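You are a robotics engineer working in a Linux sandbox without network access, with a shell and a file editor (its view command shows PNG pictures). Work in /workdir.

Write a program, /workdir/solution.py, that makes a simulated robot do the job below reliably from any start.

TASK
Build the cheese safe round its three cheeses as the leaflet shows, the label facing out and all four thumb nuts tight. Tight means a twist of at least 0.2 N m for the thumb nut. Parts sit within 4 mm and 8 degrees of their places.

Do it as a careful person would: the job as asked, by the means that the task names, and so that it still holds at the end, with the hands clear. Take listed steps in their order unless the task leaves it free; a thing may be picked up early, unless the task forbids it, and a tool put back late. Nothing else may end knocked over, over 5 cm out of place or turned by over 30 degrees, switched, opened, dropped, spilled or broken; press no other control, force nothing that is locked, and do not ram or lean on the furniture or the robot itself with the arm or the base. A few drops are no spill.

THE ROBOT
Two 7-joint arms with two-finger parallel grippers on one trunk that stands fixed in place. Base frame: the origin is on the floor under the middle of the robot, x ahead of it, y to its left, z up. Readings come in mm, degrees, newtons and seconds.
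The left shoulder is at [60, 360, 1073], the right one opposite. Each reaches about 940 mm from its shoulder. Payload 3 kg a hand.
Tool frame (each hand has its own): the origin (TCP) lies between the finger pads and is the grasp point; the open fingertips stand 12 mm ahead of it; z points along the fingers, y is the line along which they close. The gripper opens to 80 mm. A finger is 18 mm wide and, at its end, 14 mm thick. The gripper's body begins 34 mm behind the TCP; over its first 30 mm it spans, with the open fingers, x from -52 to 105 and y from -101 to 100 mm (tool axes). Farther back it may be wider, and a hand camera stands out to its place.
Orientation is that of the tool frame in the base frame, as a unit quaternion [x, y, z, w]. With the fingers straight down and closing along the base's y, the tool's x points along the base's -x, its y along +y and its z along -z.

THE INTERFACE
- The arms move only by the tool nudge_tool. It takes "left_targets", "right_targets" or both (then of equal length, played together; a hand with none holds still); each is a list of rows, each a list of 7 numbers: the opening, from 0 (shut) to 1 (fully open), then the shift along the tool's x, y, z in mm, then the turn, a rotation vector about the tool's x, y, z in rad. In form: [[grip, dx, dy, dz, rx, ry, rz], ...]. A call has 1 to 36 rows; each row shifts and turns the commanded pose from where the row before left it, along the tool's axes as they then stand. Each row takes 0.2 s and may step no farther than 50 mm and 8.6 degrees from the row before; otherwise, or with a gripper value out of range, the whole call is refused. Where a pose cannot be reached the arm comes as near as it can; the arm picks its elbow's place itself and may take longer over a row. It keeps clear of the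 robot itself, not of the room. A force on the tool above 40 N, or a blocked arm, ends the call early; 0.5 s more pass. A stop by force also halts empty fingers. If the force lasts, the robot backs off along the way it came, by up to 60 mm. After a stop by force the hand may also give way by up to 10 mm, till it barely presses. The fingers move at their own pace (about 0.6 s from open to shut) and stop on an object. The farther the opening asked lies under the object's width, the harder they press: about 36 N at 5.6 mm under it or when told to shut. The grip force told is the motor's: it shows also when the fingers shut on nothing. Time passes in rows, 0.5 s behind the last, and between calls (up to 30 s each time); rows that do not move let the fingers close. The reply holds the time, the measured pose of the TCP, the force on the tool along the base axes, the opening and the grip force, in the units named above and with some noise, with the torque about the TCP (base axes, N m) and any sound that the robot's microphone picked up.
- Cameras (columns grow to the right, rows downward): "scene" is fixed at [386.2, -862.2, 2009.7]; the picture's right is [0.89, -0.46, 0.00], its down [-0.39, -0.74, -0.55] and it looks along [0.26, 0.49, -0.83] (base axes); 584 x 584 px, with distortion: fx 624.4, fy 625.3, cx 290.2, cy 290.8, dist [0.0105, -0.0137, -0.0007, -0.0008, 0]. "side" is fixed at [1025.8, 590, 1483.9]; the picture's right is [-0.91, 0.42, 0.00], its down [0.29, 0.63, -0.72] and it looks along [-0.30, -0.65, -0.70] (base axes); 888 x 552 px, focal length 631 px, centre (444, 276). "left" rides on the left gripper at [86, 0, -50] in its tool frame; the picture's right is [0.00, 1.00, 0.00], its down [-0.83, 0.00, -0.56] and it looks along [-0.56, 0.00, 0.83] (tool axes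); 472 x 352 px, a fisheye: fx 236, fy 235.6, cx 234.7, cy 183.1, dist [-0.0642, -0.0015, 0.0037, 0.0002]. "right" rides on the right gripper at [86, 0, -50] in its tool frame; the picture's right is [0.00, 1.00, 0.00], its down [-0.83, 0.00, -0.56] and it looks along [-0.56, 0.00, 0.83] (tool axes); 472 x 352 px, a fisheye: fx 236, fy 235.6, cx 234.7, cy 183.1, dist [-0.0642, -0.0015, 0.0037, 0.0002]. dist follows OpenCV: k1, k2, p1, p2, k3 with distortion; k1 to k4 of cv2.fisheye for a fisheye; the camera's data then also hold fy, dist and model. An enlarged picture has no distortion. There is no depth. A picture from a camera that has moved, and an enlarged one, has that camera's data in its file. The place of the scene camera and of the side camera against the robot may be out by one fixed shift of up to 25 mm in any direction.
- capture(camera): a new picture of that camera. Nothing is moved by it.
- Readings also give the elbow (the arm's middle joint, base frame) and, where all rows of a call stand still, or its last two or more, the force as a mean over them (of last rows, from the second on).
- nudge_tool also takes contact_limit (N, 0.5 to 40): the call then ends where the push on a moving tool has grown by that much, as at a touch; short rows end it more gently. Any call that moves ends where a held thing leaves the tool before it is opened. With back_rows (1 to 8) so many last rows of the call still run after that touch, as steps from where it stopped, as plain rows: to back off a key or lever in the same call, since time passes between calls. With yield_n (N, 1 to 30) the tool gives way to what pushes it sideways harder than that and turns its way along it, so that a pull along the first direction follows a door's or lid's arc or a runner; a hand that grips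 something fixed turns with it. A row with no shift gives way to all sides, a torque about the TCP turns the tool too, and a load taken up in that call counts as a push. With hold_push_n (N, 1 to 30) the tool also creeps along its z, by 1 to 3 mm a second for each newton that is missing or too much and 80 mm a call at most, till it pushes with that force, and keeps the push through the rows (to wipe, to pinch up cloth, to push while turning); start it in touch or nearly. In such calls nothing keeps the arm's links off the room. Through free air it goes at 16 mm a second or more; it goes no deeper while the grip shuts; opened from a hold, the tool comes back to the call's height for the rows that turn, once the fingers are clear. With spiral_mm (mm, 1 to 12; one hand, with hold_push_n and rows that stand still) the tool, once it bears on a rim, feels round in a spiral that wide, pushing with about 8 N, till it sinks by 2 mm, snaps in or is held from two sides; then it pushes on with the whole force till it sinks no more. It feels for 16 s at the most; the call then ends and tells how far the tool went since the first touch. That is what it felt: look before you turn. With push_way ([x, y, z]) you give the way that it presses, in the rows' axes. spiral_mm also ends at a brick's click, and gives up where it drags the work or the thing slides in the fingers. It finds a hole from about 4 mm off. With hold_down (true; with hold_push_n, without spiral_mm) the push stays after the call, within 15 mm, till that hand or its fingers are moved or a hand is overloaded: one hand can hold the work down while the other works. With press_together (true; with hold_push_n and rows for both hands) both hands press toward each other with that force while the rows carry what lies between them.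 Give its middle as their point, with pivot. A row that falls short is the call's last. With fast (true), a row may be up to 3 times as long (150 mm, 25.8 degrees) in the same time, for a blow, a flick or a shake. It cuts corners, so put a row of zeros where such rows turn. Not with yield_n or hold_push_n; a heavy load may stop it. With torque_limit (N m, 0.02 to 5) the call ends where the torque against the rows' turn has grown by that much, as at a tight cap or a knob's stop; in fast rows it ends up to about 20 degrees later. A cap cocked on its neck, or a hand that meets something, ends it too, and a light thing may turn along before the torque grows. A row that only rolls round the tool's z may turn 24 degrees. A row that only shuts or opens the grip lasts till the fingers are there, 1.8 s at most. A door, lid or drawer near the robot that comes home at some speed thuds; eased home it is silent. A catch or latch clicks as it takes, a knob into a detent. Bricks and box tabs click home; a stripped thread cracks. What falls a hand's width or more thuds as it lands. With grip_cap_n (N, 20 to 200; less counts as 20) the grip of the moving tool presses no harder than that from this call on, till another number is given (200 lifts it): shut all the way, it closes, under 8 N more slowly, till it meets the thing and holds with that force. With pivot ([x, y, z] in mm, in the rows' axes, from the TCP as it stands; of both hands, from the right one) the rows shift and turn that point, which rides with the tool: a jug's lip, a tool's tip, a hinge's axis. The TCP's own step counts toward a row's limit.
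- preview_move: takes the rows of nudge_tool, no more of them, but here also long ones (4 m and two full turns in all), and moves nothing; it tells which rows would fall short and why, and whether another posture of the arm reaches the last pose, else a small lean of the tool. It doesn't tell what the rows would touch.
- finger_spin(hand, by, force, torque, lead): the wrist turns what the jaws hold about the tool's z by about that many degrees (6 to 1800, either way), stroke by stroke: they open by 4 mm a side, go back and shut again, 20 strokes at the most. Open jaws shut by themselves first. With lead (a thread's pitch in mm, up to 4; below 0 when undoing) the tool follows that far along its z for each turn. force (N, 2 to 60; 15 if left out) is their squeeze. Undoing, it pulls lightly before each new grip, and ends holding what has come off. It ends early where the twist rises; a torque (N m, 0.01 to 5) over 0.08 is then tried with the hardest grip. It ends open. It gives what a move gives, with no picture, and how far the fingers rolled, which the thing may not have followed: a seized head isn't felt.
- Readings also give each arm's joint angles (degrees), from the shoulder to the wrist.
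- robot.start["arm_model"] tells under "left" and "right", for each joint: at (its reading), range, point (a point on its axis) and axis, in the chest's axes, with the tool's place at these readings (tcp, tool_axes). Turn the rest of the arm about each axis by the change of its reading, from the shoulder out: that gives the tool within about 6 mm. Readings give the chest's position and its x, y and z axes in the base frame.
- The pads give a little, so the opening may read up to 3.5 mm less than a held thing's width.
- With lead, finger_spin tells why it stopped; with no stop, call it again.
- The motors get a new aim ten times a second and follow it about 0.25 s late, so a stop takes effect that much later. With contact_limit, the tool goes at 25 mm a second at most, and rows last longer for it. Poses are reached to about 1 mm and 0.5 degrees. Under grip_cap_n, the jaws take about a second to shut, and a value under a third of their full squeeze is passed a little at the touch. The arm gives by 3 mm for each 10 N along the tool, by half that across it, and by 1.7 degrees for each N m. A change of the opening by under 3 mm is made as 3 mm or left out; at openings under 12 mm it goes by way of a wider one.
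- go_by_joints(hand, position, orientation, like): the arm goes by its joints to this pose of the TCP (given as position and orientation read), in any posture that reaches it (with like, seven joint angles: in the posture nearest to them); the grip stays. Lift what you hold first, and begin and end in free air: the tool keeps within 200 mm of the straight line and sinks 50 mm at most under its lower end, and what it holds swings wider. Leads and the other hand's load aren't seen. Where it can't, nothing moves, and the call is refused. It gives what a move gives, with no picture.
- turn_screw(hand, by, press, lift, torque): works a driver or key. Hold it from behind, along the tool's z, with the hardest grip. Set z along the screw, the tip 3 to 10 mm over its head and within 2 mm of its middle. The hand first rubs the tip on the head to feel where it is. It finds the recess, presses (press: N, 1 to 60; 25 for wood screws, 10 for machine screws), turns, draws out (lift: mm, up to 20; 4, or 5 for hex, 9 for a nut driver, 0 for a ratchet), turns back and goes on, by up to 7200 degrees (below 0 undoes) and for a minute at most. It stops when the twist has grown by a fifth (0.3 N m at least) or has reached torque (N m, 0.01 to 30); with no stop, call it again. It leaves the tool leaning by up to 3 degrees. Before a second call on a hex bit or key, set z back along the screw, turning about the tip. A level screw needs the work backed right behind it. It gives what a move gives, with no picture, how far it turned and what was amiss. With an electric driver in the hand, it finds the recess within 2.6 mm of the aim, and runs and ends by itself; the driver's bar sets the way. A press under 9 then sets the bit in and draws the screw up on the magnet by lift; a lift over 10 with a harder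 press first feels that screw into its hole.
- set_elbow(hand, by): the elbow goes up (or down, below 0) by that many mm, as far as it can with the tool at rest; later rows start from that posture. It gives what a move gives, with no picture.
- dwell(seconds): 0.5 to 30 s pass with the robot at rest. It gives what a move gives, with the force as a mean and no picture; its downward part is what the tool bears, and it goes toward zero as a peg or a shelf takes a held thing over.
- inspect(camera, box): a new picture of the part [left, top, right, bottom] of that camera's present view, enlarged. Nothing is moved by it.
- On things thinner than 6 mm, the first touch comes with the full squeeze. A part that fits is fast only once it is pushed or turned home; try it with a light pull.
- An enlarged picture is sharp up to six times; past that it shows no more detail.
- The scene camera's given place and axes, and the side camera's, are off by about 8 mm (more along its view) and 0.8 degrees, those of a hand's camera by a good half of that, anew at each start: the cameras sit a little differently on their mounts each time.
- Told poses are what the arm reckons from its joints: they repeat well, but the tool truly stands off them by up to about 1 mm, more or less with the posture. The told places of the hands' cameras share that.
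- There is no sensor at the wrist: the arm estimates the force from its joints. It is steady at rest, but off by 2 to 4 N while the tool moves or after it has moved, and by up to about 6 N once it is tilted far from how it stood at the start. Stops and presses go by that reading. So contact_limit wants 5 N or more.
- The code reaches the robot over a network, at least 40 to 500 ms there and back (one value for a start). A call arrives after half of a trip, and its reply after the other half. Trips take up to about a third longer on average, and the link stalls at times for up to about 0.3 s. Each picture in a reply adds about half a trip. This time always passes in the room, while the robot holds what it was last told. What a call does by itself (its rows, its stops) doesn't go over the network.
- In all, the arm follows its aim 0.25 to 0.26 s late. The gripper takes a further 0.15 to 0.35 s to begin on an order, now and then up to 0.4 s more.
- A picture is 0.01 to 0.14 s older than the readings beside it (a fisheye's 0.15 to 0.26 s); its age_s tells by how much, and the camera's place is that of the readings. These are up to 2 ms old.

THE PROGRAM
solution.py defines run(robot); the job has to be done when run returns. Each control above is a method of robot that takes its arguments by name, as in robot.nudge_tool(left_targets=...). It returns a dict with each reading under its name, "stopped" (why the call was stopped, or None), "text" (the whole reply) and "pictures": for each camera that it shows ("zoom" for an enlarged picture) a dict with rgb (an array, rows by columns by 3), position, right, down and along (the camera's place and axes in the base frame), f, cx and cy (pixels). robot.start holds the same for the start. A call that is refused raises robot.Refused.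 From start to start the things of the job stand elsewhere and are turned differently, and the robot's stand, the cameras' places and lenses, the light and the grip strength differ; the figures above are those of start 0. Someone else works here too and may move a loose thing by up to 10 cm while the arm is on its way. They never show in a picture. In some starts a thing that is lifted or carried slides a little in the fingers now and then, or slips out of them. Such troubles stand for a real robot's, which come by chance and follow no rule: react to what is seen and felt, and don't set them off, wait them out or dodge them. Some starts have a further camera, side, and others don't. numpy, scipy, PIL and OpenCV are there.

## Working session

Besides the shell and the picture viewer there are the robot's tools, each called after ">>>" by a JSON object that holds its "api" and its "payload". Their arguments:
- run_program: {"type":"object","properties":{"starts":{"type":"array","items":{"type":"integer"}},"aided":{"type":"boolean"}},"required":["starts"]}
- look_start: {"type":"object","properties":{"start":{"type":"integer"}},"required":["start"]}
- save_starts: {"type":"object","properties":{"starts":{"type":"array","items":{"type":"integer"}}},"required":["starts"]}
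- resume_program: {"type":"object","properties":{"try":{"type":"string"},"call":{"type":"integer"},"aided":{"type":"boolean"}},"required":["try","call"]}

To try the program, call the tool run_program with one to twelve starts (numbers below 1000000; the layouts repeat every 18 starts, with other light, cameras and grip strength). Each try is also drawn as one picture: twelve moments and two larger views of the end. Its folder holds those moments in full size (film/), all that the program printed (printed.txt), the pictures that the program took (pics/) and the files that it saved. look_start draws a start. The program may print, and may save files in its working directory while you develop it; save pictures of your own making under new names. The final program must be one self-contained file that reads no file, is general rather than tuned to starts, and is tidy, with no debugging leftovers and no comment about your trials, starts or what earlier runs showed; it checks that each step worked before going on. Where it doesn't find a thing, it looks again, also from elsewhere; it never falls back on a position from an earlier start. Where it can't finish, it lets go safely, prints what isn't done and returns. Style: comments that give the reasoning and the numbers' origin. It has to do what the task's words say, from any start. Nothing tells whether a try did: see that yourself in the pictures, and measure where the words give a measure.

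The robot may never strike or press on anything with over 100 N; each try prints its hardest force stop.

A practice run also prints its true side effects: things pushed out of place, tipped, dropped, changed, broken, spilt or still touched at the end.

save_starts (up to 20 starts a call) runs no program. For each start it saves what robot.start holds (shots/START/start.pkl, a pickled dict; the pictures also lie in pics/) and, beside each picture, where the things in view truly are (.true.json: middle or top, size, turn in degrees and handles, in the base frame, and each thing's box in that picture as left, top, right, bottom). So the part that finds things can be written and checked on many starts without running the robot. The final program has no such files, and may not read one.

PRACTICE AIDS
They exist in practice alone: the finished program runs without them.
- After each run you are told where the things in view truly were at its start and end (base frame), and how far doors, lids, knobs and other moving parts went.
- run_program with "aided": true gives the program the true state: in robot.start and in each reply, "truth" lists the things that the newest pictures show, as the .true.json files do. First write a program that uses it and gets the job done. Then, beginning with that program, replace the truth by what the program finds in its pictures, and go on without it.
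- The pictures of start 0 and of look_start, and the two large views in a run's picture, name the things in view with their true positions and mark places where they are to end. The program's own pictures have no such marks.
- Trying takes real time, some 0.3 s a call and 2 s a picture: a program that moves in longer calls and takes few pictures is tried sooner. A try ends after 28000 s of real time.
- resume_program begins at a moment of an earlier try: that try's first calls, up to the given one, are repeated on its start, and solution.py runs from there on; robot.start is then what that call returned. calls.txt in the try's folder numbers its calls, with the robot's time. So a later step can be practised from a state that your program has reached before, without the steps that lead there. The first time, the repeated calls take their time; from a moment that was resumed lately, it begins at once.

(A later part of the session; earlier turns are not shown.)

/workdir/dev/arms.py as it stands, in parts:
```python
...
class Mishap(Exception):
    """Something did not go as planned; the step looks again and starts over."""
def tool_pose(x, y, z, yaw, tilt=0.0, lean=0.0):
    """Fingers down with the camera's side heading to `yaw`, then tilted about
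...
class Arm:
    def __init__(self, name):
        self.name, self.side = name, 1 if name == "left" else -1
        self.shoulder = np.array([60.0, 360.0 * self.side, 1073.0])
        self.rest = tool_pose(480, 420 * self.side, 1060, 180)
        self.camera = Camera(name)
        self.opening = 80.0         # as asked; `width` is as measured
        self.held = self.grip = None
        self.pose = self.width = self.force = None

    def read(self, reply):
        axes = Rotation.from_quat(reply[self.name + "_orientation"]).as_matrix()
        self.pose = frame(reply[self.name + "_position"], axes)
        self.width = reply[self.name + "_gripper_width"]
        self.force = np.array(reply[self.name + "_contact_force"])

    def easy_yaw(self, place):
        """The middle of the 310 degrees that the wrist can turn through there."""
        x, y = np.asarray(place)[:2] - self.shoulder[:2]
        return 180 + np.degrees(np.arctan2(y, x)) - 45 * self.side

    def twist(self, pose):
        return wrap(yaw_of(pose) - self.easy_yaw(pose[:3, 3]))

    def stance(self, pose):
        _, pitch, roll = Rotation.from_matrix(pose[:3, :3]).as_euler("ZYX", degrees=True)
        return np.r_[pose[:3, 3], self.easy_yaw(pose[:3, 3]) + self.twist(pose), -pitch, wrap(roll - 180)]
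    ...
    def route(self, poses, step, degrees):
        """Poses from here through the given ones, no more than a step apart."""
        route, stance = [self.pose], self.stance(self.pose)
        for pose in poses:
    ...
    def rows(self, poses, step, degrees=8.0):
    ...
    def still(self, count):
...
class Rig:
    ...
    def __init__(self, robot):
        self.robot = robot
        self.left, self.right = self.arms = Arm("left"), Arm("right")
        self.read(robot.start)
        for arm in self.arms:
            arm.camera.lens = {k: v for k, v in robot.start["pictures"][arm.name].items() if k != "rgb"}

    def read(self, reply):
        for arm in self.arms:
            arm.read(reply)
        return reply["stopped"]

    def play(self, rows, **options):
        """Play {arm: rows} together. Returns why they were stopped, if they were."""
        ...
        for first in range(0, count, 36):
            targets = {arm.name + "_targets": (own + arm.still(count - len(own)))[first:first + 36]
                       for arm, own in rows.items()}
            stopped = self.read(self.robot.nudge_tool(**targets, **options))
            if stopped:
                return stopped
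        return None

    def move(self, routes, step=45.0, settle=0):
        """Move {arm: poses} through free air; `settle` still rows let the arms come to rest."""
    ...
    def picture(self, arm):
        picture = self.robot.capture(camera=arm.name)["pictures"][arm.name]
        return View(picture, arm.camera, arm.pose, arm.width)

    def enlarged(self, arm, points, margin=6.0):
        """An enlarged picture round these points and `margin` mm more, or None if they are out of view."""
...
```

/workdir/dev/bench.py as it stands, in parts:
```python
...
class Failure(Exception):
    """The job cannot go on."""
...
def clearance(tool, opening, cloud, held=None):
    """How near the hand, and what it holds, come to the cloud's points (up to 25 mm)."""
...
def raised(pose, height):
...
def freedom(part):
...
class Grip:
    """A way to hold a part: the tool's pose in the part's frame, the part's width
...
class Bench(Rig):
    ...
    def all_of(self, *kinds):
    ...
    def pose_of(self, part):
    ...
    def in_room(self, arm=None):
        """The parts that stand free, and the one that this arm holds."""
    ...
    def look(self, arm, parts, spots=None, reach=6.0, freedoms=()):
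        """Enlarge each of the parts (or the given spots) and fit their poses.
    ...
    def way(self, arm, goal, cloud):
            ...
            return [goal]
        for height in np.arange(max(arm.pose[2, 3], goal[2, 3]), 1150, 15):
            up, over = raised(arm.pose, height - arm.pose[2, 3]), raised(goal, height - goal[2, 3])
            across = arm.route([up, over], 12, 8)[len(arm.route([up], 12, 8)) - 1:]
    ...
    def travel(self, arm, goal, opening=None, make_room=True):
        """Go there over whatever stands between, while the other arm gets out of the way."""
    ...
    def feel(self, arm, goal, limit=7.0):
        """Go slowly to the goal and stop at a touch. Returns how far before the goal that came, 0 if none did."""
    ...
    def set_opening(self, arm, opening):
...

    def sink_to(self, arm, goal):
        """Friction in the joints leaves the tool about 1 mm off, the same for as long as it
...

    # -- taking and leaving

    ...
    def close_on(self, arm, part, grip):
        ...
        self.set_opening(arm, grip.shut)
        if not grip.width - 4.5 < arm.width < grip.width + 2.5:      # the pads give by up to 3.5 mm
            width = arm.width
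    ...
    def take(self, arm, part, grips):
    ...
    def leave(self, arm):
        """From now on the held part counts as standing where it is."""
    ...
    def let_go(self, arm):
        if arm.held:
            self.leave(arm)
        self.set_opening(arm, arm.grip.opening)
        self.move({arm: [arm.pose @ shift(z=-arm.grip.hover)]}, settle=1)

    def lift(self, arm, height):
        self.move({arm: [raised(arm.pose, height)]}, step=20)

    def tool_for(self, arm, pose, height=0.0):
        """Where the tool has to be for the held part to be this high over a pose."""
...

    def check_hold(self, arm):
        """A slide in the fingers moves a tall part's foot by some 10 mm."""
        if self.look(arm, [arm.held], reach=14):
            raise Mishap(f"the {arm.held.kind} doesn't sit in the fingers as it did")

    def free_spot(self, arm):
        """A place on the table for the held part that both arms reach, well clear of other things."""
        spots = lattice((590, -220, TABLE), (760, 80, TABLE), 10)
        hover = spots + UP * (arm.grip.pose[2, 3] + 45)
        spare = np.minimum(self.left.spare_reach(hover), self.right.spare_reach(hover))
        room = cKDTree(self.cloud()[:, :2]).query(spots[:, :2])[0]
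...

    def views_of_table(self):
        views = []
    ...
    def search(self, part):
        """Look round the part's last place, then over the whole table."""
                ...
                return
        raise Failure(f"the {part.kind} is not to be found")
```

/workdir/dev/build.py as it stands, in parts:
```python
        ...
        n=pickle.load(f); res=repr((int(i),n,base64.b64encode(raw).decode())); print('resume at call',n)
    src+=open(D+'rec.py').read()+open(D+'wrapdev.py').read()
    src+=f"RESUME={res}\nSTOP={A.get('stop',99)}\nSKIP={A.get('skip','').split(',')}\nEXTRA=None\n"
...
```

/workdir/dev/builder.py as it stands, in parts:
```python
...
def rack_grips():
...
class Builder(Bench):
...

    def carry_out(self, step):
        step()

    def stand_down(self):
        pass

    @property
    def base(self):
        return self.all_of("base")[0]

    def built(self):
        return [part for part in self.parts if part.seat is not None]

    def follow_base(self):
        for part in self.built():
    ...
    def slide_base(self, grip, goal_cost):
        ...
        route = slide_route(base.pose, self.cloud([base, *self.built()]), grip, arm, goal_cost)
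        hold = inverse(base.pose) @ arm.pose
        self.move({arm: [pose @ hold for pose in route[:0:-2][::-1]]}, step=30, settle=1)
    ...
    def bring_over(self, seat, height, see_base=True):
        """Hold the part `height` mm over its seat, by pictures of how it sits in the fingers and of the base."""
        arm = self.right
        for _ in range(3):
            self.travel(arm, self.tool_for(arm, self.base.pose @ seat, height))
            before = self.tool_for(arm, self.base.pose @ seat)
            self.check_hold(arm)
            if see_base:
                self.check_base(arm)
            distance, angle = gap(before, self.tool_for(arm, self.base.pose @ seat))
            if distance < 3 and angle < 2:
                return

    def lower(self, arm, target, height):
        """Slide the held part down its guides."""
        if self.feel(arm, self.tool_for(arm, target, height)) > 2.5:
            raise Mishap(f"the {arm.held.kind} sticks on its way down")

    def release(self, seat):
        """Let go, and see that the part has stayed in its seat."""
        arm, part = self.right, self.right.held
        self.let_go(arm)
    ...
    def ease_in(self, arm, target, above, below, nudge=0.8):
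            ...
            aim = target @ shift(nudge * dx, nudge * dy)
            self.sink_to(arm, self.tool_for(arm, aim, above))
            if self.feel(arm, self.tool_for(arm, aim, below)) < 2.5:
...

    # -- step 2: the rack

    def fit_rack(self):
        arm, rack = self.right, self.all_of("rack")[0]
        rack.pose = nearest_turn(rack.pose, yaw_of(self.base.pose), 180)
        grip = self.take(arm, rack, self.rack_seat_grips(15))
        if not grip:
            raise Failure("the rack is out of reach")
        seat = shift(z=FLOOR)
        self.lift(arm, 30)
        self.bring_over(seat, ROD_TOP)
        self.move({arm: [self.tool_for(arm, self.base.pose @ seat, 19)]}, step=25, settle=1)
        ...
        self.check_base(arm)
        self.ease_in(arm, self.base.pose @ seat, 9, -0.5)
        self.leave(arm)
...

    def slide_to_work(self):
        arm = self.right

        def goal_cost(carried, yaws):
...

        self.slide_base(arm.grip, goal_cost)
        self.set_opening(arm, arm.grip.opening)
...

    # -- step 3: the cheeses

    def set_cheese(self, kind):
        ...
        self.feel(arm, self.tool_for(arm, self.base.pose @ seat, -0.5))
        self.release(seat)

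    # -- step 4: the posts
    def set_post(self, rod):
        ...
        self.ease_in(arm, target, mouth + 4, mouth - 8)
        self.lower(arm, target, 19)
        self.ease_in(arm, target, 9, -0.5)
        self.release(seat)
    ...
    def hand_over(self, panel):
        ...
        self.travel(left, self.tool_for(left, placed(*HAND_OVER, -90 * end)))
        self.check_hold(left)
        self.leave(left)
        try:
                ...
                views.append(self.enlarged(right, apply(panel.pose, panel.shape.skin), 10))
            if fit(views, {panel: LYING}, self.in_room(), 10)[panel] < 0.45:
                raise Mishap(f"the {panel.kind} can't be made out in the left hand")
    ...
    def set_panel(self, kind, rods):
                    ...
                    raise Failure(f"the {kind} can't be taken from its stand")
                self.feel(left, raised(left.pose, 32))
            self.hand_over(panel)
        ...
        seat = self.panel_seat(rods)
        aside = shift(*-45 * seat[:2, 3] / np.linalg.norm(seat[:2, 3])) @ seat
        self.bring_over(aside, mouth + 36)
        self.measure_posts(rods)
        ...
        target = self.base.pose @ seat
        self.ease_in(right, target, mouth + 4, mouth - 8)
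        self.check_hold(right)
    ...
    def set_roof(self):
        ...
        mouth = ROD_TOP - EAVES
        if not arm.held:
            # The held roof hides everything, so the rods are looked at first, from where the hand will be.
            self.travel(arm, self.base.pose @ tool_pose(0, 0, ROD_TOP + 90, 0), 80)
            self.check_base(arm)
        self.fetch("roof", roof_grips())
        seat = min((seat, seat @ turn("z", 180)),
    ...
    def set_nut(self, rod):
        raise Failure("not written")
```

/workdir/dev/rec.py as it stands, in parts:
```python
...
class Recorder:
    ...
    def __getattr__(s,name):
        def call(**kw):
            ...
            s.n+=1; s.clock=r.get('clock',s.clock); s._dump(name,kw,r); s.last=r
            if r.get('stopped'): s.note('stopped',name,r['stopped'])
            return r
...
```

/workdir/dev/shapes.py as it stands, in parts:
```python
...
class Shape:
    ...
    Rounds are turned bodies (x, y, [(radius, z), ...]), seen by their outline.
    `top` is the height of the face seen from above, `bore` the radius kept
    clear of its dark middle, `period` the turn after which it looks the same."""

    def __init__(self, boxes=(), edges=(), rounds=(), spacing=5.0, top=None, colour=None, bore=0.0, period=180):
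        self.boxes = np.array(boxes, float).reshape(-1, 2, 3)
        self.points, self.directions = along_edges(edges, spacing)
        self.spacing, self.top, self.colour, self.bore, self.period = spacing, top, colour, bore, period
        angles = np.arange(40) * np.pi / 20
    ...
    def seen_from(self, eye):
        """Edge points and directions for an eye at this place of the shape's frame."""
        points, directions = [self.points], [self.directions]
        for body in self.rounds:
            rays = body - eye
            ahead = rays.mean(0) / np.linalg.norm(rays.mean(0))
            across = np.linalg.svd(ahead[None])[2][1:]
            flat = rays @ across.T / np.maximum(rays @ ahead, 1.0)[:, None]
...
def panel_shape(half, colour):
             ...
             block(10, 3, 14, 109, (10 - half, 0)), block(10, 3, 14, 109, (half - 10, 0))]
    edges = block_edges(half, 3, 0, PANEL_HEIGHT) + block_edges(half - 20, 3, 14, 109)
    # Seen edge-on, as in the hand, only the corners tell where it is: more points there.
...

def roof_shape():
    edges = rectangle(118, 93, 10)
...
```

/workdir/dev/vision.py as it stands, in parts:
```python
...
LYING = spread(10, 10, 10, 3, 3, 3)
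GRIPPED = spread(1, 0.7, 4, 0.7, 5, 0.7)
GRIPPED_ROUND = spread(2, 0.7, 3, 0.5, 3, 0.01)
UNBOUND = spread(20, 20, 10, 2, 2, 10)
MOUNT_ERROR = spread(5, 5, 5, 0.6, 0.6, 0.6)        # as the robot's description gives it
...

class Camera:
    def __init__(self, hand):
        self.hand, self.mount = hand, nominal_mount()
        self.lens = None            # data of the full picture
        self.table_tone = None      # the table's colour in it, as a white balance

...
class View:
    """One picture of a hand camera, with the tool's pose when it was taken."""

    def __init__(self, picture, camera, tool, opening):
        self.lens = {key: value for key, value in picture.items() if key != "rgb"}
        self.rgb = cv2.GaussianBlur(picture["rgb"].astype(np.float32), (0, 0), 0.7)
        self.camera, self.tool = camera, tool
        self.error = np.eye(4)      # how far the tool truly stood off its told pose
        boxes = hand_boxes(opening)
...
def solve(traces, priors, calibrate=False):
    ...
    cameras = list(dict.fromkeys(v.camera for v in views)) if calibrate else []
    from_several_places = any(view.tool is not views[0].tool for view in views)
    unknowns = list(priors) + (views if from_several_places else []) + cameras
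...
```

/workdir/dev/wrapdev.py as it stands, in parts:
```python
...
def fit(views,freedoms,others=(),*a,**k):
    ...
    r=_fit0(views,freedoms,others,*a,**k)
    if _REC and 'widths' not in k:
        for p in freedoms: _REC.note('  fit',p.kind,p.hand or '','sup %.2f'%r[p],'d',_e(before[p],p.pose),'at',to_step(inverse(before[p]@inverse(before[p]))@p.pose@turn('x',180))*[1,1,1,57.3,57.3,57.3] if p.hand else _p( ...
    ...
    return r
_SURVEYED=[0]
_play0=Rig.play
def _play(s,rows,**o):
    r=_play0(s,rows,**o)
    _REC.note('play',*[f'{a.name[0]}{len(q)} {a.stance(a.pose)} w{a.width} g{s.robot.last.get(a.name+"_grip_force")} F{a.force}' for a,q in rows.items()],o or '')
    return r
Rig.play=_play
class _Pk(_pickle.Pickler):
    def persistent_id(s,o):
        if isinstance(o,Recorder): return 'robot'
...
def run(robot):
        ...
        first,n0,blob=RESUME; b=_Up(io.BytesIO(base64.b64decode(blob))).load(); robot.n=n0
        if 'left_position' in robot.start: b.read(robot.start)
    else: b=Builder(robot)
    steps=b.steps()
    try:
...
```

```bash
cd /workdir/dev && python3 - <<'EOF'
h=open('shapes.py').read()
h=h.replace('''    `top` is the height of the face seen from above, `bore` the radius kept
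    clear of its dark middle, `period` the turn after which it looks the same."""

    def __init__(self, boxes=(), edges=(), rounds=(), spacing=5.0, top=None, colour=None, bore=0.0, period=180):
        self.boxes = np.array(boxes, float).reshape(-1, 2, 3)
        self.points, self.directions = along_edges(edges, spacing)
''','''    `face_edges` lie on a thin part's faces and run together when it is seen edge-on.
    `top` is the height of the face seen from above, `bore` the radius kept
    clear of its dark middle, `period` the turn after which it looks the same."""

    def __init__(self, boxes=(), edges=(), rounds=(), face_edges=(), spacing=5.0,
                 top=None, colour=None, bore=0.0, period=180):
        self.boxes = np.array(boxes, float).reshape(-1, 2, 3)
        self.points, self.directions = along_edges(edges, spacing)
        self.on_faces = along_edges(face_edges, spacing)
''')
h=h.replace('''        points, directions = [self.points], [self.directions]
        for body''','''        points, directions = [self.points], [self.directions]
        if abs(eye[1]) > 25:
            points.append(self.on_faces[0])
            directions.append(self.on_faces[1])
        for body''')
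a=h.index("    edges = block_edges(half, 3, 0, PANEL_HEIGHT) + block"); e=h.index("def roof_shape")
h=h[:a]+'''    # Edge-on, as in the hand, only the corners and the rails' joints tell where it is: more points there.
    marks = [((x, y - 0.25, z), (x, y + 0.25, z))
             for x in (-half, half) for z in (0, 14, 109, PANEL_HEIGHT) for y in np.linspace(-1.8, 1.8, 7)]
    return Shape(boxes, block_edges(half, 3, 0, PANEL_HEIGHT) + marks, face_edges=block_edges(half - 20, 3, 14, 109),
                 spacing=4.0, top=PANEL_HEIGHT, colour=colour)


'''+h[e:]
open('shapes.py','w').write(h)

v=open('vision.py').read()
v=v.replace("GRIPPED = spread(1, 0.7, 4, 0.7, 5, 0.7)","GRIPPED = spread(0.4, 0.7, 4, 0.7, 5, 0.7)")
v=v.replace("UNBOUND =","HELD_OUT = spread(10, 1.5, 6, 0.7, 5, 0.7)      # a panel in the other hand, in its own axes\nUNBOUND =")
v=v.replace('''class Camera:
    def __init__(self, hand):
        self.hand, self.mount = hand, nominal_mount()
        self.lens = None            # data of the full picture
''','''def told_pose(picture):
    return frame(picture["position"], np.column_stack([picture["right"], picture["down"], picture["along"]]))


class Camera:
    def __init__(self, hand, picture, tool):
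        self.hand = hand
        self.lens = {key: value for key, value in picture.items() if key != "rgb"}
        self.told_mount = inverse(tool) @ told_pose(picture)
        self.mount = nominal_mount()    # the true one, once calibrated
''')
v=v.replace('''    """One picture of a hand camera, with the tool's pose when it was taken."""

    def __init__(self, picture, camera, tool, opening):''','''    """One picture of a hand camera. The arm creeps by half a millimetre after
    a move, so the tool's pose is taken from the picture's own data."""

    def __init__(self, picture, camera, opening):''')
v=v.replace("self.camera, self.tool = camera, tool\n","self.camera, self.tool = camera, told_pose(picture) @ inverse(camera.told_mount)\n")
v=v.replace("from_several_places = any(view.tool is not views[0].tool for view in views)","from_several_places = any(gap(view.tool, views[0].tool)[0] > 3 for view in views)")
open('vision.py','w').write(v)

a=open('arms.py').read()
a=a.replace('''    def __init__(self, name):
''','''    def __init__(self, name, start):
''').replace('''        self.camera = Camera(name)
        self.opening = 80.0         # as asked; `width` is as measured
        self.held = self.grip = None
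        self.pose = self.width = self.force = None

    def read(self, reply):
        axes = Rotation.from_quat(reply[self.name + "_orientation"]).as_matrix()
        self.pose = frame(reply[self.name + "_position"], axes)
        self.width = reply[self.name + "_gripper_width"]
        self.force = np.array(reply[self.name + "_contact_force"])
''','''        self.held = self.grip = None
        self.opening = 80.0         # as asked; `width` is as measured
        self.read(start)
        self.camera = Camera(name, start["pictures"][name], self.pose)

    def read(self, reply, rows=None):
        """`aim` is the commanded pose, from which the next rows count. The tool sticks and slips
        about it by 0.4 mm at random, so after rows that ran through, a reading corrects it only in part."""
        axes = Rotation.from_quat(reply[self.name + "_orientation"]).as_matrix()
        self.pose = frame(reply[self.name + "_position"], axes)
        self.width = reply[self.name + "_gripper_width"]
        self.force = np.array(reply[self.name + "_contact_force"])
        if rows is None:
            self.aim = self.pose
        else:
            for row in rows:
                self.aim = self.aim @ from_step(np.array(row[1:]))
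            self.aim = between(self.aim, self.pose, 0.25 if np.abs(self.force).max() < 4 else 0.0)
''')
a=a.replace("route, stance = [self.pose], self.stance(self.pose)","route, stance = [self.aim], self.stance(self.aim)")
a=a.replace('''        self.left, self.right = self.arms = Arm("left"), Arm("right")
        self.read(robot.start)
        for arm in self.arms:
            arm.camera.lens = {k: v for k, v in robot.start["pictures"][arm.name].items() if k != "rgb"}

    def read(self, reply):
        for arm in self.arms:
            arm.read(reply)
        return reply["stopped"]
''','''        self.left, self.right = self.arms = Arm("left", robot.start), Arm("right", robot.start)
''')
a=a.replace('''            targets = {arm.name + "_targets": (own + arm.still(count - len(own)))[first:first + 36]
                       for arm, own in rows.items()}
            stopped = self.read(self.robot.nudge_tool(**targets, **options))
            if stopped:
                return stopped
''','''            now = {arm: (own + arm.still(count - len(own)))[first:first + 36] for arm, own in rows.items()}
            reply = self.robot.nudge_tool(**{arm.name + "_targets": own for arm, own in now.items()}, **options)
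            for arm, own in now.items():
                arm.read(reply, None if reply["stopped"] else own)
            if reply["stopped"]:
                return reply["stopped"]
''')
a=a.replace("arm.camera, arm.pose, arm.width)","arm.camera, arm.width)")
open('arms.py','w').write(a)

s=open('bench.py').read()
i=s.index("    def sink_to("); e=s.index("    # -- taking and leaving"); s=s[:i]+s[e:]
i=s.index("    def check_hold("); e=s.index("    def free_spot(")
s=s[:i]+'''    def check_hold(self, arm):
        """See how the part sits in the fingers now. Returns by how many degrees it has swung."""
        part, before = arm.held, arm.held.pose
        view = self.enlarged(arm, apply(self.pose_of(part), part.shape.skin), 16)
        if fit_held(view, part, freedom(part), self.in_room(arm)) < 0.45:
            part.pose = before
            raise Mishap(f"the {part.kind} doesn't sit in the fingers as it did")
        return gap(before, part.pose)[1]

'''+s[e:]
s=s.replace("self.move({arm: [raised(arm.pose, height)]}, step=20)","self.move({arm: [raised(arm.aim, height)]}, step=20)")
s=s.replace("self.move({arm: [arm.pose @ shift(z=-arm.grip.hover)]}, settle=1)","self.move({arm: [arm.aim @ shift(z=-arm.grip.hover)]}, settle=1)")
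s=s.replace('''np.arange(max(arm.pose[2, 3], goal[2, 3]), 1150, 15):
            up, over = raised(arm.pose, height - arm.pose[2, 3])''','''np.arange(max(arm.aim[2, 3], goal[2, 3]), 1150, 15):
            up, over = raised(arm.aim, height - arm.aim[2, 3])''')
open('bench.py','w').write(s)

v=open('vision.py').read()
v+='''

def fit_held(view, part, sigma, others):
    """Fit a part in the fingers. It may have sunk and swung since the last look, so several
    guesses are tried; the one that it hasn't moved wins a close call. Returns the support."""
    last, best, most = part.pose, part.pose, 0.0
    for swing in (0, -2, 2, -4, 4, -6, 6, -9, 9):
        for sink in (0, 3, 7):
            part.pose = shift(z=sink) @ turn("y", swing) @ last
            found = fit([view], {part: sigma}, others, reach=0, widths=(2.5, 1.2, 0.6))[part]
            if found > most + 0.02:
                best, most = part.pose, found
        if most > 0.93:
            break
    part.pose = best
    return most
'''
open('vision.py','w').write(v)

b=open('builder.py').read()
b=b.replace("self.sink_to(arm, self.tool_for(arm, aim, above))","self.move({arm: [self.tool_for(arm, aim, above)]}, settle=1)")
b=b.replace('''        self.check_hold(left)
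        self.leave(left)''','''        self.leave(left)''')
b=b.replace("fit(views, {panel: LYING}, self.in_room(), 10)[panel]","fit(views, {panel: HELD_OUT}, self.in_room(), 16, (3, 2, 1.2, 0.8, 0.6))[panel]")
b=b.replace("        self.lower(arm, target, 19)\n","        self.lower(arm, target, 9)\n")
open('builder.py','w').write(b)

d=open('devtools.py').read()
d=d[:d.index("def views_of")]+'''def views_of(d,cams,only=None,off=0):
    V={}; last=None
    for i,(n,kw,r) in enumerate(load_record(d)):
        if isinstance(r,str): continue
        if 'left_position' in r: last=r
        if n in('capture','inspect') and (only is None or i+off in only):
            h=kw['camera']
            if h not in cams: continue
            p=list(decoded(r)['pictures'].values())[0]
            V[i+off]=View(p,cams[h],last[h+'_gripper_width'])
    return V
def errs(a,b): return to_step(inverse(a)@b)*[1,1,1,57.3,57.3,57.3]
'''
open('devtools.py','w').write(d)
w=open('wrapdev.py').read()
w=w.replace("        if 'left_position' in robot.start: b.read(robot.start)\n","        if 'left_position' in robot.start:\n            for a in b.arms: a.read(robot.start)\n")
w=w.replace("_SURVEYED=[0]\n",'''_SURVEYED=[0]
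_held0=fit_held
def fit_held(view,part,sigma,others):
    p0=part.pose; r=_held0(view,part,sigma,others)
    if _REC:
        _REC.note('  hold',part.kind,'sup %.2f'%r,'d(tool)',_e(np.eye(4),part.pose@inverse(p0)),'at',_e(np.eye(4),part.pose@turn('x',180)))
        _os.makedirs('ov',exist_ok=True); cv2.imwrite(f'ov/{_REC.n:04d}_hold_{part.kind.split()[0]}.jpg',cv2.resize(_overlay(view,[part],others),(472,472))[...,::-1],[1,88])
    return r
''').replace("if _REC and 'widths' not in k:","if _REC and 'widths' not in k and not (len(views)==1 and a==() and k.get('reach')==0):")
open('wrapdev.py','w').write(w)
EOF
cat > t4.py <<'EOF'
exec(open('/workdir/dev/load.py').read())
b=ck('010_start13',12); st=load_record('/workdir/runs/008_start13')[0][2]
for a in b.arms: a.camera.told_mount=Arm(a.name,st).camera.told_mount
V=views_of('/workdir/runs/010_start13',{a.name:a.camera for a in b.arms},off=116)
p=Part('long panel',placed(560,-20,790,-90))
s=fit([V[173],V[175]],{p:HELD_OUT},[],16,(3,2,1.2,0.8,0.6))[p]; print(s,errs(placed(560,-20,790,-90),p.pose))
ims=[overlay(V[i],[p],[],1) for i in(173,175)]
r=load_record('/workdir/runs/010_start13')[178-116][2]
T=frame(r['right_position'],Rotation.from_quat(r['right_orientation']).as_matrix())
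g=rail_grip(p,1); H=from_step(to_step(inverse(T)@p.pose@g.pose)*(1,0,1,0,1,0))@inverse(g.pose)
print(errs(np.eye(4),H@turn('x',180)))
rng=np.random.default_rng(0)
for i in (182,185,188,193,195,197,201):
    for t in range(4):
        q=Part('long panel',H if t==0 else shift(z=-rng.uniform(0,5))@turn('y',rng.uniform(-7,7))@H,'right'); q0=q.pose; t0=time.time()
        s=fit_held(V[i],q,GRIPPED,[q]); print(i,'%.2f'%s,errs(np.eye(4),q0@inverse(H))[[2,4]],errs(np.eye(4),q.pose@inverse(H)),'%.2f'%(time.time()-t0))
        if t==0: ims.append(overlay(V[i],[q],[],1))
sheet(ims,'/tmp/a.png',3)
EOF
python3 t4.py
```

```text
0.6174485087394714 [ 2.76 -1.45  0.33  0.15  0.17 -0.25]
[-43.02  -0.   119.45   0.    -0.73   0.  ]
182 0.87 [-0.  0.] [ 0.14  0.36 -0.74 -0.21 -0.38  0.29] 0.24
182 0.86 [-3.18 -3.22] [ 0.27  0.42 -0.92 -0.22 -0.41  0.2 ] 0.24
182 0.87 [-0.2  -6.77] [ 0.4   0.39 -1.18 -0.22 -0.46  0.24] 0.23
182 0.88 [-4.07  5.78] [ 0.43  0.41 -0.78 -0.3   1.39  0.21] 0.24
185 0.94 [-0.  0.] [ 0.11  0.26 -0.67 -0.29 -0.42  0.38] 0.03
185 0.93 [-3.03  3.21] [ 0.29  0.27 -0.95 -0.29 -0.49  0.37] 0.10
185 0.92 [-2.72  6.09] [ 0.35  0.27 -1.04 -0.3  -0.51  0.36] 0.24
185 0.94 [-4.08 -6.96] [-0.22  0.24 -0.15 -0.29 -0.33  0.4 ] 0.03
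188 0.88 [-0.  0.] [ 0.17  0.4  -0.8  -0.16 -0.41  0.23] 0.24
188 0.88 [-4.29 -6.53] [-0.16  0.37 -0.29 -0.15 -0.32  0.27] 0.23
188 0.88 [-3.65 -4.54] [-0.01  0.33 -0.53 -0.15 -0.36  0.34] 0.23
188 0.88 [-4.32  0.58] [ 0.3   0.4  -1.01 -0.16 -0.45  0.23] 0.23
193 0.92 [-0.  0.] [ 0.11  0.22 -0.62  0.03 -0.44  0.55] 0.23
193 0.89 [-1.5  -1.08] [ 0.1   0.18 -0.63 -0.09 -0.45  0.57] 0.23
193 0.89 [-0.14 -5.26] [ 0.09  0.21 -0.59 -0.06 -0.44  0.53] 0.23
193 0.91 [-3.35  2.06] [ 0.23  0.23 -0.8  -0.   -0.47  0.53] 0.23
195 0.89 [-0.  0.] [ 0.23  0.39 -0.84 -0.11 -0.44  0.2 ] 0.24
195 0.89 [-3.08 -1.63] [ 0.23  0.41 -0.82 -0.1  -0.44  0.18] 0.23
195 0.85 [-4.99  6.73] [ 0.66  0.29 -1.11 -0.07  1.29  0.29] 0.24
195 0.90 [-3.43  2.11] [ 0.35  0.39 -1.03 -0.11 -0.48  0.19] 0.24
197 0.92 [-0.  0.] [ 0.2   0.38 -0.75 -0.16 -0.51  0.17] 0.23
197 0.93 [-3.44 -1.56] [ 0.21  0.38 -0.77 -0.16 -0.51  0.17] 0.03
197 0.93 [-0.68  3.1 ] [ 0.27  0.36 -0.86 -0.18 -0.54  0.16] 0.10
197 0.92 [-2.63 -2.66] [ 0.11  0.38 -0.6  -0.17 -0.49  0.17] 0.23
201 0.84 [-0.  0.] [0.15 0.11 1.41 0.06 3.56 0.61] 0.24
201 0.84 [-2.43  5.45] [0.19 0.11 1.34 0.05 3.55 0.59] 0.24
201 0.81 [-4.67 -1.99] [ 0.17  0.35 -2.03  0.37 -2.01  0.25] 0.23
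201 0.81 [-2.86 -2.49] [ 0.15  0.34 -2.07  0.37 -2.05  0.25] 0.24
```

```bash
cd /workdir/dev && cat > t7.py <<'EOF'
exec(open('/workdir/dev/load.py').read())
b=ck('010_start13',12); st=load_record('/workdir/runs/008_start13')[0][2]
for a in b.arms: a.camera.told_mount=Arm(a.name,st).camera.told_mount
V=views_of('/workdir/runs/010_start13',{a.name:a.camera for a in b.arms},off=116)
ims=[]
for vs in ([173],[175],[173,175]):
  for W in ((3,2,1.2,0.8,0.6),):
    p=Part('long panel',placed(558.5,-22.6,790.3,-90.2))
    for i in vs: V[i].error=np.eye(4)
    s=fit([V[i] for i in vs],{p:HELD_OUT},[],0,W)[p]; print(vs,s,errs(placed(560,-20,790,-90),p.pose),[errs(np.eye(4),V[i].error) for i in vs])
    if len(vs)==1: ims.append(overlay(V[vs[0]],[p],[],1.8))
sheet(ims,'/tmp/a.png',2)
EOF
python3 t7.py
```

```text
[173] 0.6737730503082275 [ 2.51 -0.71  1.9   0.95  0.34 -0.05] [array([0., 0., 0., 0., 0., 0.])]
[175] 0.7613227367401123 [ 2.92 -1.94  0.14 -0.3   0.25 -0.29] [array([0., 0., 0., 0., 0., 0.])]
[173, 175] 0.62521892786026 [ 2.7  -1.49  0.29  0.13  0.19 -0.24] [array([ 0.23, -0.12,  0.11, -0.02,  0.08,  0.05]), array([-0.21, -0.16, -0.11,  0.07, -0.01, -0.06])]
```

View /tmp/a.png

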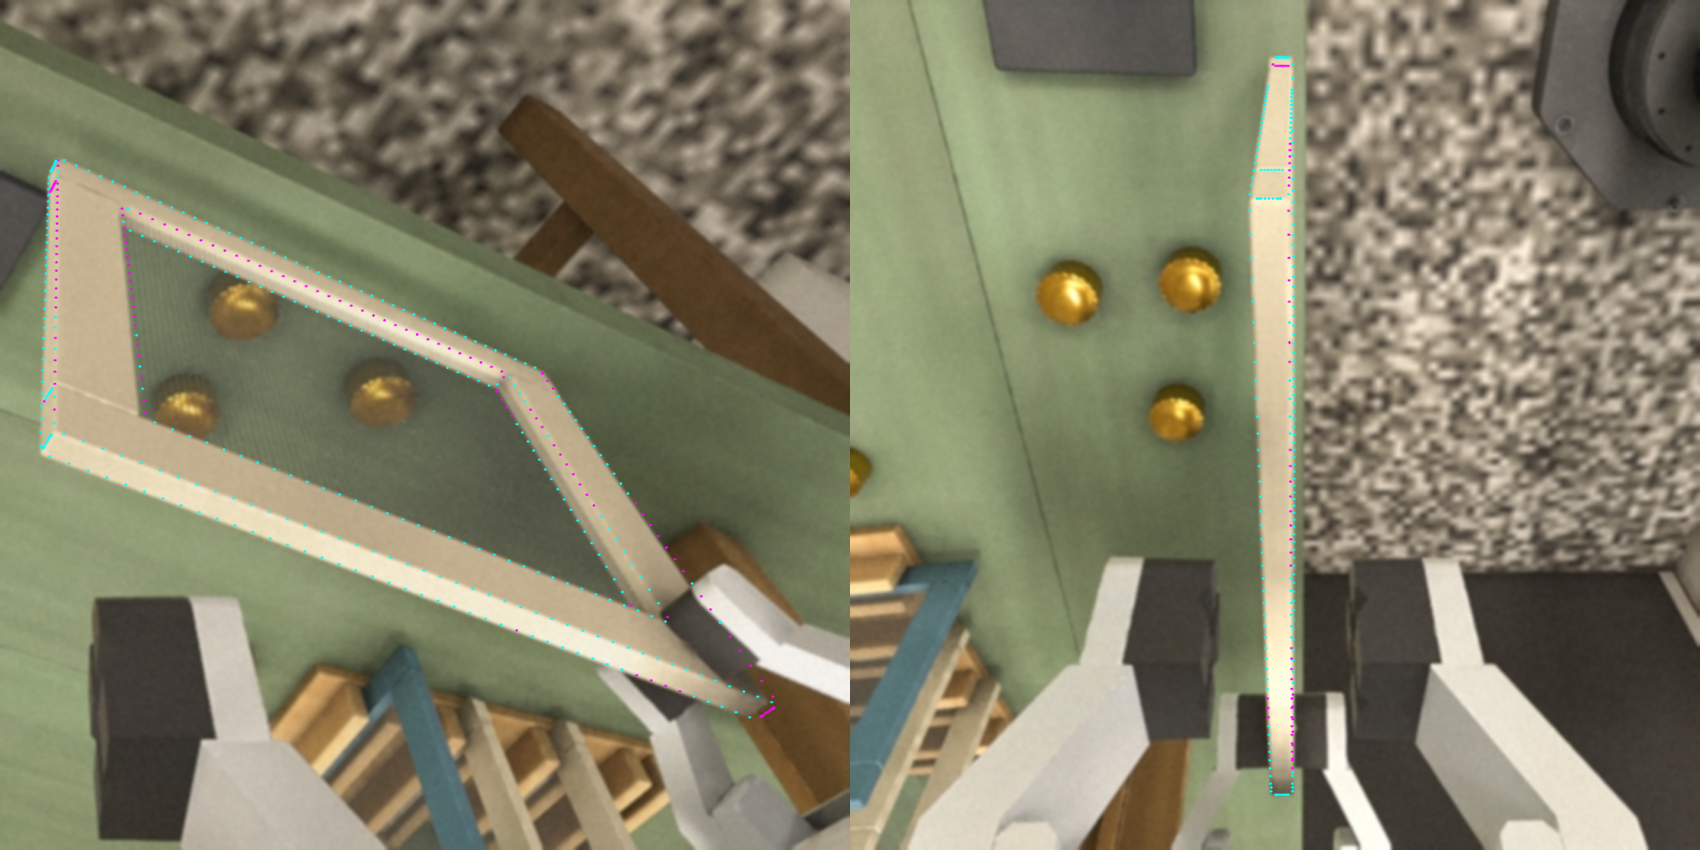

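```bash
cd /workdir/dev && python3 - <<'EOF'
h=open('shapes.py').read()
h=h.replace("for z in (0, 14, 109, PANEL_HEIGHT) for y","for z in (0, 109, PANEL_HEIGHT) for y").replace("the corners and the rails' joints","the corners and the top rail's joint")
open('shapes.py','w').write(h)
v=open('vision.py').read()
v=v.replace("GRIPPED = spread(0.4, 0.7, 4, 0.7, 5, 0.7)","GRIPPED = spread(0.4, 0.5, 4, 0.4, 5, 0.4)\nSWUNG = spread(0.1, 0.5, 0.1, 0.4, 5, 0.4)\nSEATED = spread(3, 3, 3, 1, 1, 3)")
v=v.replace("for sink in (0, 3, 7):","for sink in np.arange(0, 2 * sigma[2], 3.5):")
open('vision.py','w').write(v)

a=open('arms.py').read()
a=a.replace('''        self.force = np.array(reply[self.name + "_contact_force"])
''','''        self.squeeze = reply[self.name + "_grip_force"]
        self.force = np.array(reply[self.name + "_contact_force"])
''')
a=a.replace('''    def easy_yaw(self''','''    def pinches(self, grip):
        """Is something of the grip's width between the fingers? The pads give by up to 3.5 mm."""
        return grip.width - 4.5 < self.width < grip.width + 2.5 and self.squeeze > 2

    def easy_yaw(self''')
open('arms.py','w').write(a)

s=open('bench.py').read()
s=s.replace("if not grip.width - 4.5 < arm.width < grip.width + 2.5:      # the pads give by up to 3.5 mm","if not arm.pinches(grip):")
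s=s.replace('''    def check_hold(self, arm):''','''    def check_hold(self, arm, sigma=None):''').replace("fit_held(view, part, freedom(part), self.in_room(arm))","fit_held(view, part, freedom(part) if sigma is None else sigma, self.in_room(arm))")
s=s.replace('''        raise Failure(f"the {part.kind} is not to be found")
''','''        raise Failure(f"the {part.kind} is not to be found")

    def withdraw(self, arm):
        """Rise gently until the hand and its load are clear of everything."""
        cloud, height = self.cloud(), 0
        while height < 200 and clearance(raised(arm.aim, height), arm.opening, cloud, arm.held) < 12:
            height += 5
        if height:
            self.feel(arm, raised(arm.aim, height), limit=12.0)

    def recover(self):
        """After a mishap: get clear, and look for whatever has left the fingers."""
        self.play({arm: arm.still(2) for arm in self.arms})
        lost = []
        for arm in self.arms:
            if arm.held and not arm.pinches(arm.grip):
                lost.append(arm.held)
                self.leave(arm)
                lost[-1].pose = placed(*lost[-1].place[:2], TABLE, yaw_of(lost[-1].pose))
            if not arm.held and arm.grip and arm.opening < arm.grip.opening:
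                self.set_opening(arm, arm.grip.opening)
            self.withdraw(arm)
        for part in lost:
            self.search(part)
''')
open('bench.py','w').write(s)

b=open('builder.py').read()
b=b.replace('''    def carry_out(self, step):
        step()

    def stand_down(self):
        pass
''','''    def carry_out(self, step):
        """A step takes up from wherever its part is, so after a mishap it can simply be begun again."""
        for attempt in range(6):
            try:
                if attempt:
                    self.recover()
                return step()
            except Mishap as mishap:
                print(f"Starting the step again: {mishap}.")
        raise Failure("it went wrong six times")

    def stand_down(self):
        pass
''')
a=b.index("    def release("); e=b.index("    # -- step 2")
b=b[:a]+'''    def release(self, seat, viewpoint=None):
        """Let go, and see that the part has stayed in its seat; from a second side, if in doubt."""
        arm, part = self.right, self.right.held
        self.let_go(arm)
        viewpoint = arm.aim if viewpoint is None else viewpoint
        for pose in (viewpoint, raised(viewpoint, 110) @ turn("z", 50 * np.sign(arm.twist(viewpoint)))):
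            if gap(arm.aim, pose)[0] > 1:
                self.travel(arm, pose)
            part.pose = self.base.pose @ seat
            sigma = SEATED if len(part.shape.boxes) else STANDING_ROUND
            missing = self.look(arm, [part], freedoms={part: sigma})
            distance, angle = gap(part.pose, self.base.pose @ seat)
            if not missing and distance < 3 and angle < 6:
                part.seat = placed(*(inverse(self.base.pose) @ part.pose)[:2, 3], seat[2, 3],
                                   yaw_of(part.pose) - yaw_of(self.base.pose))
                return self.follow_base()
        raise Mishap(f"the {part.kind} doesn't sit right")

    def ease_in(self, target, above, below):
        """Lower the held part from `above` to `below` mm over the target. Where it lands on a rim
        instead, the hand feels that or the part swings in the fingers: try again a little to the side."""
        arm = self.right
        for dx, dy in [(0, 0), (0, 0), (1, 0), (-1, 0), (0, 1), (0, -1), (1, 1), (-1, -1), (1, -1), (-1, 1)]:
            aim = target @ shift(0.8 * dx, 0.8 * dy)
            self.move({arm: [self.tool_for(arm, aim, above)]}, settle=1)
            touched, hold = self.feel(arm, self.tool_for(arm, aim, below)) > 2.5, arm.held.pose
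            swung = not touched and self.check_hold(arm, SWUNG) > 1.5
            arm.held.pose = hold
            if not touched and not swung:
                return
            self.lift(arm, above - below + 8)
            self.check_hold(arm)
        raise Mishap(f"the {arm.held.kind} doesn't go in")

'''+b[e:]
b=b.replace("self.ease_in(arm, ","self.ease_in(").replace("self.ease_in(right, ","self.ease_in(")
b=b.replace('''        rack.pose = nearest_turn(rack.pose, yaw_of(self.base.pose), 180)
        grip = self.take(arm, rack, self.rack_seat_grips(15))
        if not grip:
            raise Failure("the rack is out of reach")
        seat = shift(z=FLOOR)
        self.lift(arm, 30)
''','''        if not arm.held:
            rack.pose = nearest_turn(rack.pose, yaw_of(self.base.pose), 180)
        self.fetch("rack", self.rack_seat_grips(15))
        seat = shift(z=FLOOR)
''')
b=b.replace('''        self.leave(arm)
        rack.seat = seat
''','''        self.release(seat)
''')
a=b.index("        self.slide_base(arm.grip, goal_cost)"); e=b.index("    # -- step 3")
b=b[:a]+'''        grip = self.take(arm, rack, rack_grips())
        if not grip:
            raise Failure("the rack's bar is out of reach")
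        self.leave(arm)
        self.slide_base(Grip(shift(z=FLOOR) @ grip.pose, grip.width, grip.depth), goal_cost)
        self.let_go(arm)
        self.lift(arm, 100)
        self.check_base(arm)

'''+b[e:]
b=b.replace('''    def slide_to_work(self):
        arm = self.right
''','''    def slide_to_work(self):
        arm, rack = self.right, self.all_of("rack")[0]
''')
b=b.replace("hold = inverse(base.pose) @ arm.pose","hold = inverse(base.pose) @ arm.aim")
b=b.replace("self.feel(left, raised(left.pose, 32))","self.feel(left, raised(left.aim, 32))")
b=b.replace('''        self.ease_in(target, mouth + 4, mouth - 8)
        self.check_hold(right)
        self.lower(right, target, -0.5)
        self.release(seat)
''','''        self.ease_in(target, mouth + 4, mouth - 10)
        self.lower(right, target, -0.5)
        outward = np.degrees(np.arctan2(*(target[:2, 3] - self.base.place[:2])[::-1]))
        faces = [tool_pose(*target[:2, 3], TABLE + ROD_TOP + 40, outward + aside) for aside in (0, 30, -30, 50, -50)]
        self.release(seat, next(pose for pose in faces if abs(right.twist(pose)) < 125))
''')
b=b.replace('''        aside = shift(*-45 * seat[:2, 3] / np.linalg.norm(seat[:2, 3])) @ seat
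''','''        aside = shift(*(-45 if kind == "labelled panel" else 45) * seat[:2, 3] / np.linalg.norm(seat[:2, 3])) @ seat
''')
b=b.replace("(3, 2, 1.2, 0.8, 0.6))[panel] < 0.45","(3, 2, 1.2, 0.8, 0.6))[panel] < 0.4")
b=b.replace('''        raise Failure("not written")
''','''        arm = self.right
        nut = self.fetch("nut", nut_grips())
        tip = Part("rod tip", self.base.pose @ shift(*rod, ROD_TOP))
        seat = placed(*rod, ROD_TOP, arm.easy_yaw(tip.place) + 60 - yaw_of(self.base.pose))
        self.bring_over(seat, 18, see_base=False)
        if self.look(arm, [tip], reach=3):
            raise Mishap("the rod's tip isn't where it should be")
        target = placed(*tip.place, yaw_of(self.base.pose @ seat))
        self.move({arm: [self.tool_for(arm, target, 4)]}, settle=1)
        self.robot.note("touch", self.feel(arm, self.tool_for(arm, target, -6), 5.0), self.pose_of(nut)[:3, 3] - tip.place)
        for _ in range(5):
            reply = self.robot.finger_spin(hand=arm.name, by=1800, force=15, torque=0.3, lead=1.0)
            arm.read(reply)
            self.robot.note("SPIN", reply["stopped"], arm.stance(arm.pose), {k: v for k, v in reply.items() if k[:4] not in ("left", "ches", "text", "pict")}, reply["text"][:400])
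            if arm.pose[2, 3] < TABLE + EAVES + 10 + 14.5:
                break
        arm.opening = 38
        self.release(placed(*rod, EAVES + 10, 0))
''')
open('builder.py','w').write(b)
w=open('wrapdev.py').read()
w=w.replace('''F{a.force}\'''','''F{a.force} M{np.array(s.robot.last[a.name+"_moment"])}\'''')
w=w.replace("            b.carry_out(step)\n","            b.carry_out(step)\n")
w+='''_print0=print
def print(*a,**k):
    _print0(*a,**k)
    if _REC and 'end' not in k: _REC.note('PRINT',*a)
'''
open('wrapdev.py','w').write(w)
r=open('rec.py').read()
r=r.replace("s.note('stopped',name,r['stopped'])","s.note('stopped',name,r['stopped'][:110])")
open('rec.py','w').write(r)
EOF
cat > x1.py <<'EOF'
_cg0=cheese_grips
def cheese_grips(kind):
    G=_cg0(kind)
    if kind=='washed cheese' and int(_REC.start['left_position'][0]*10)%2:
        for g in G: g.shut=0.0
    return G
EOF
./build.py extra=x1.py stop=18; python3 -m pyflakes ../solution.py 2>&1 | head
```

```text
python3.13: No module named pyflakes
```

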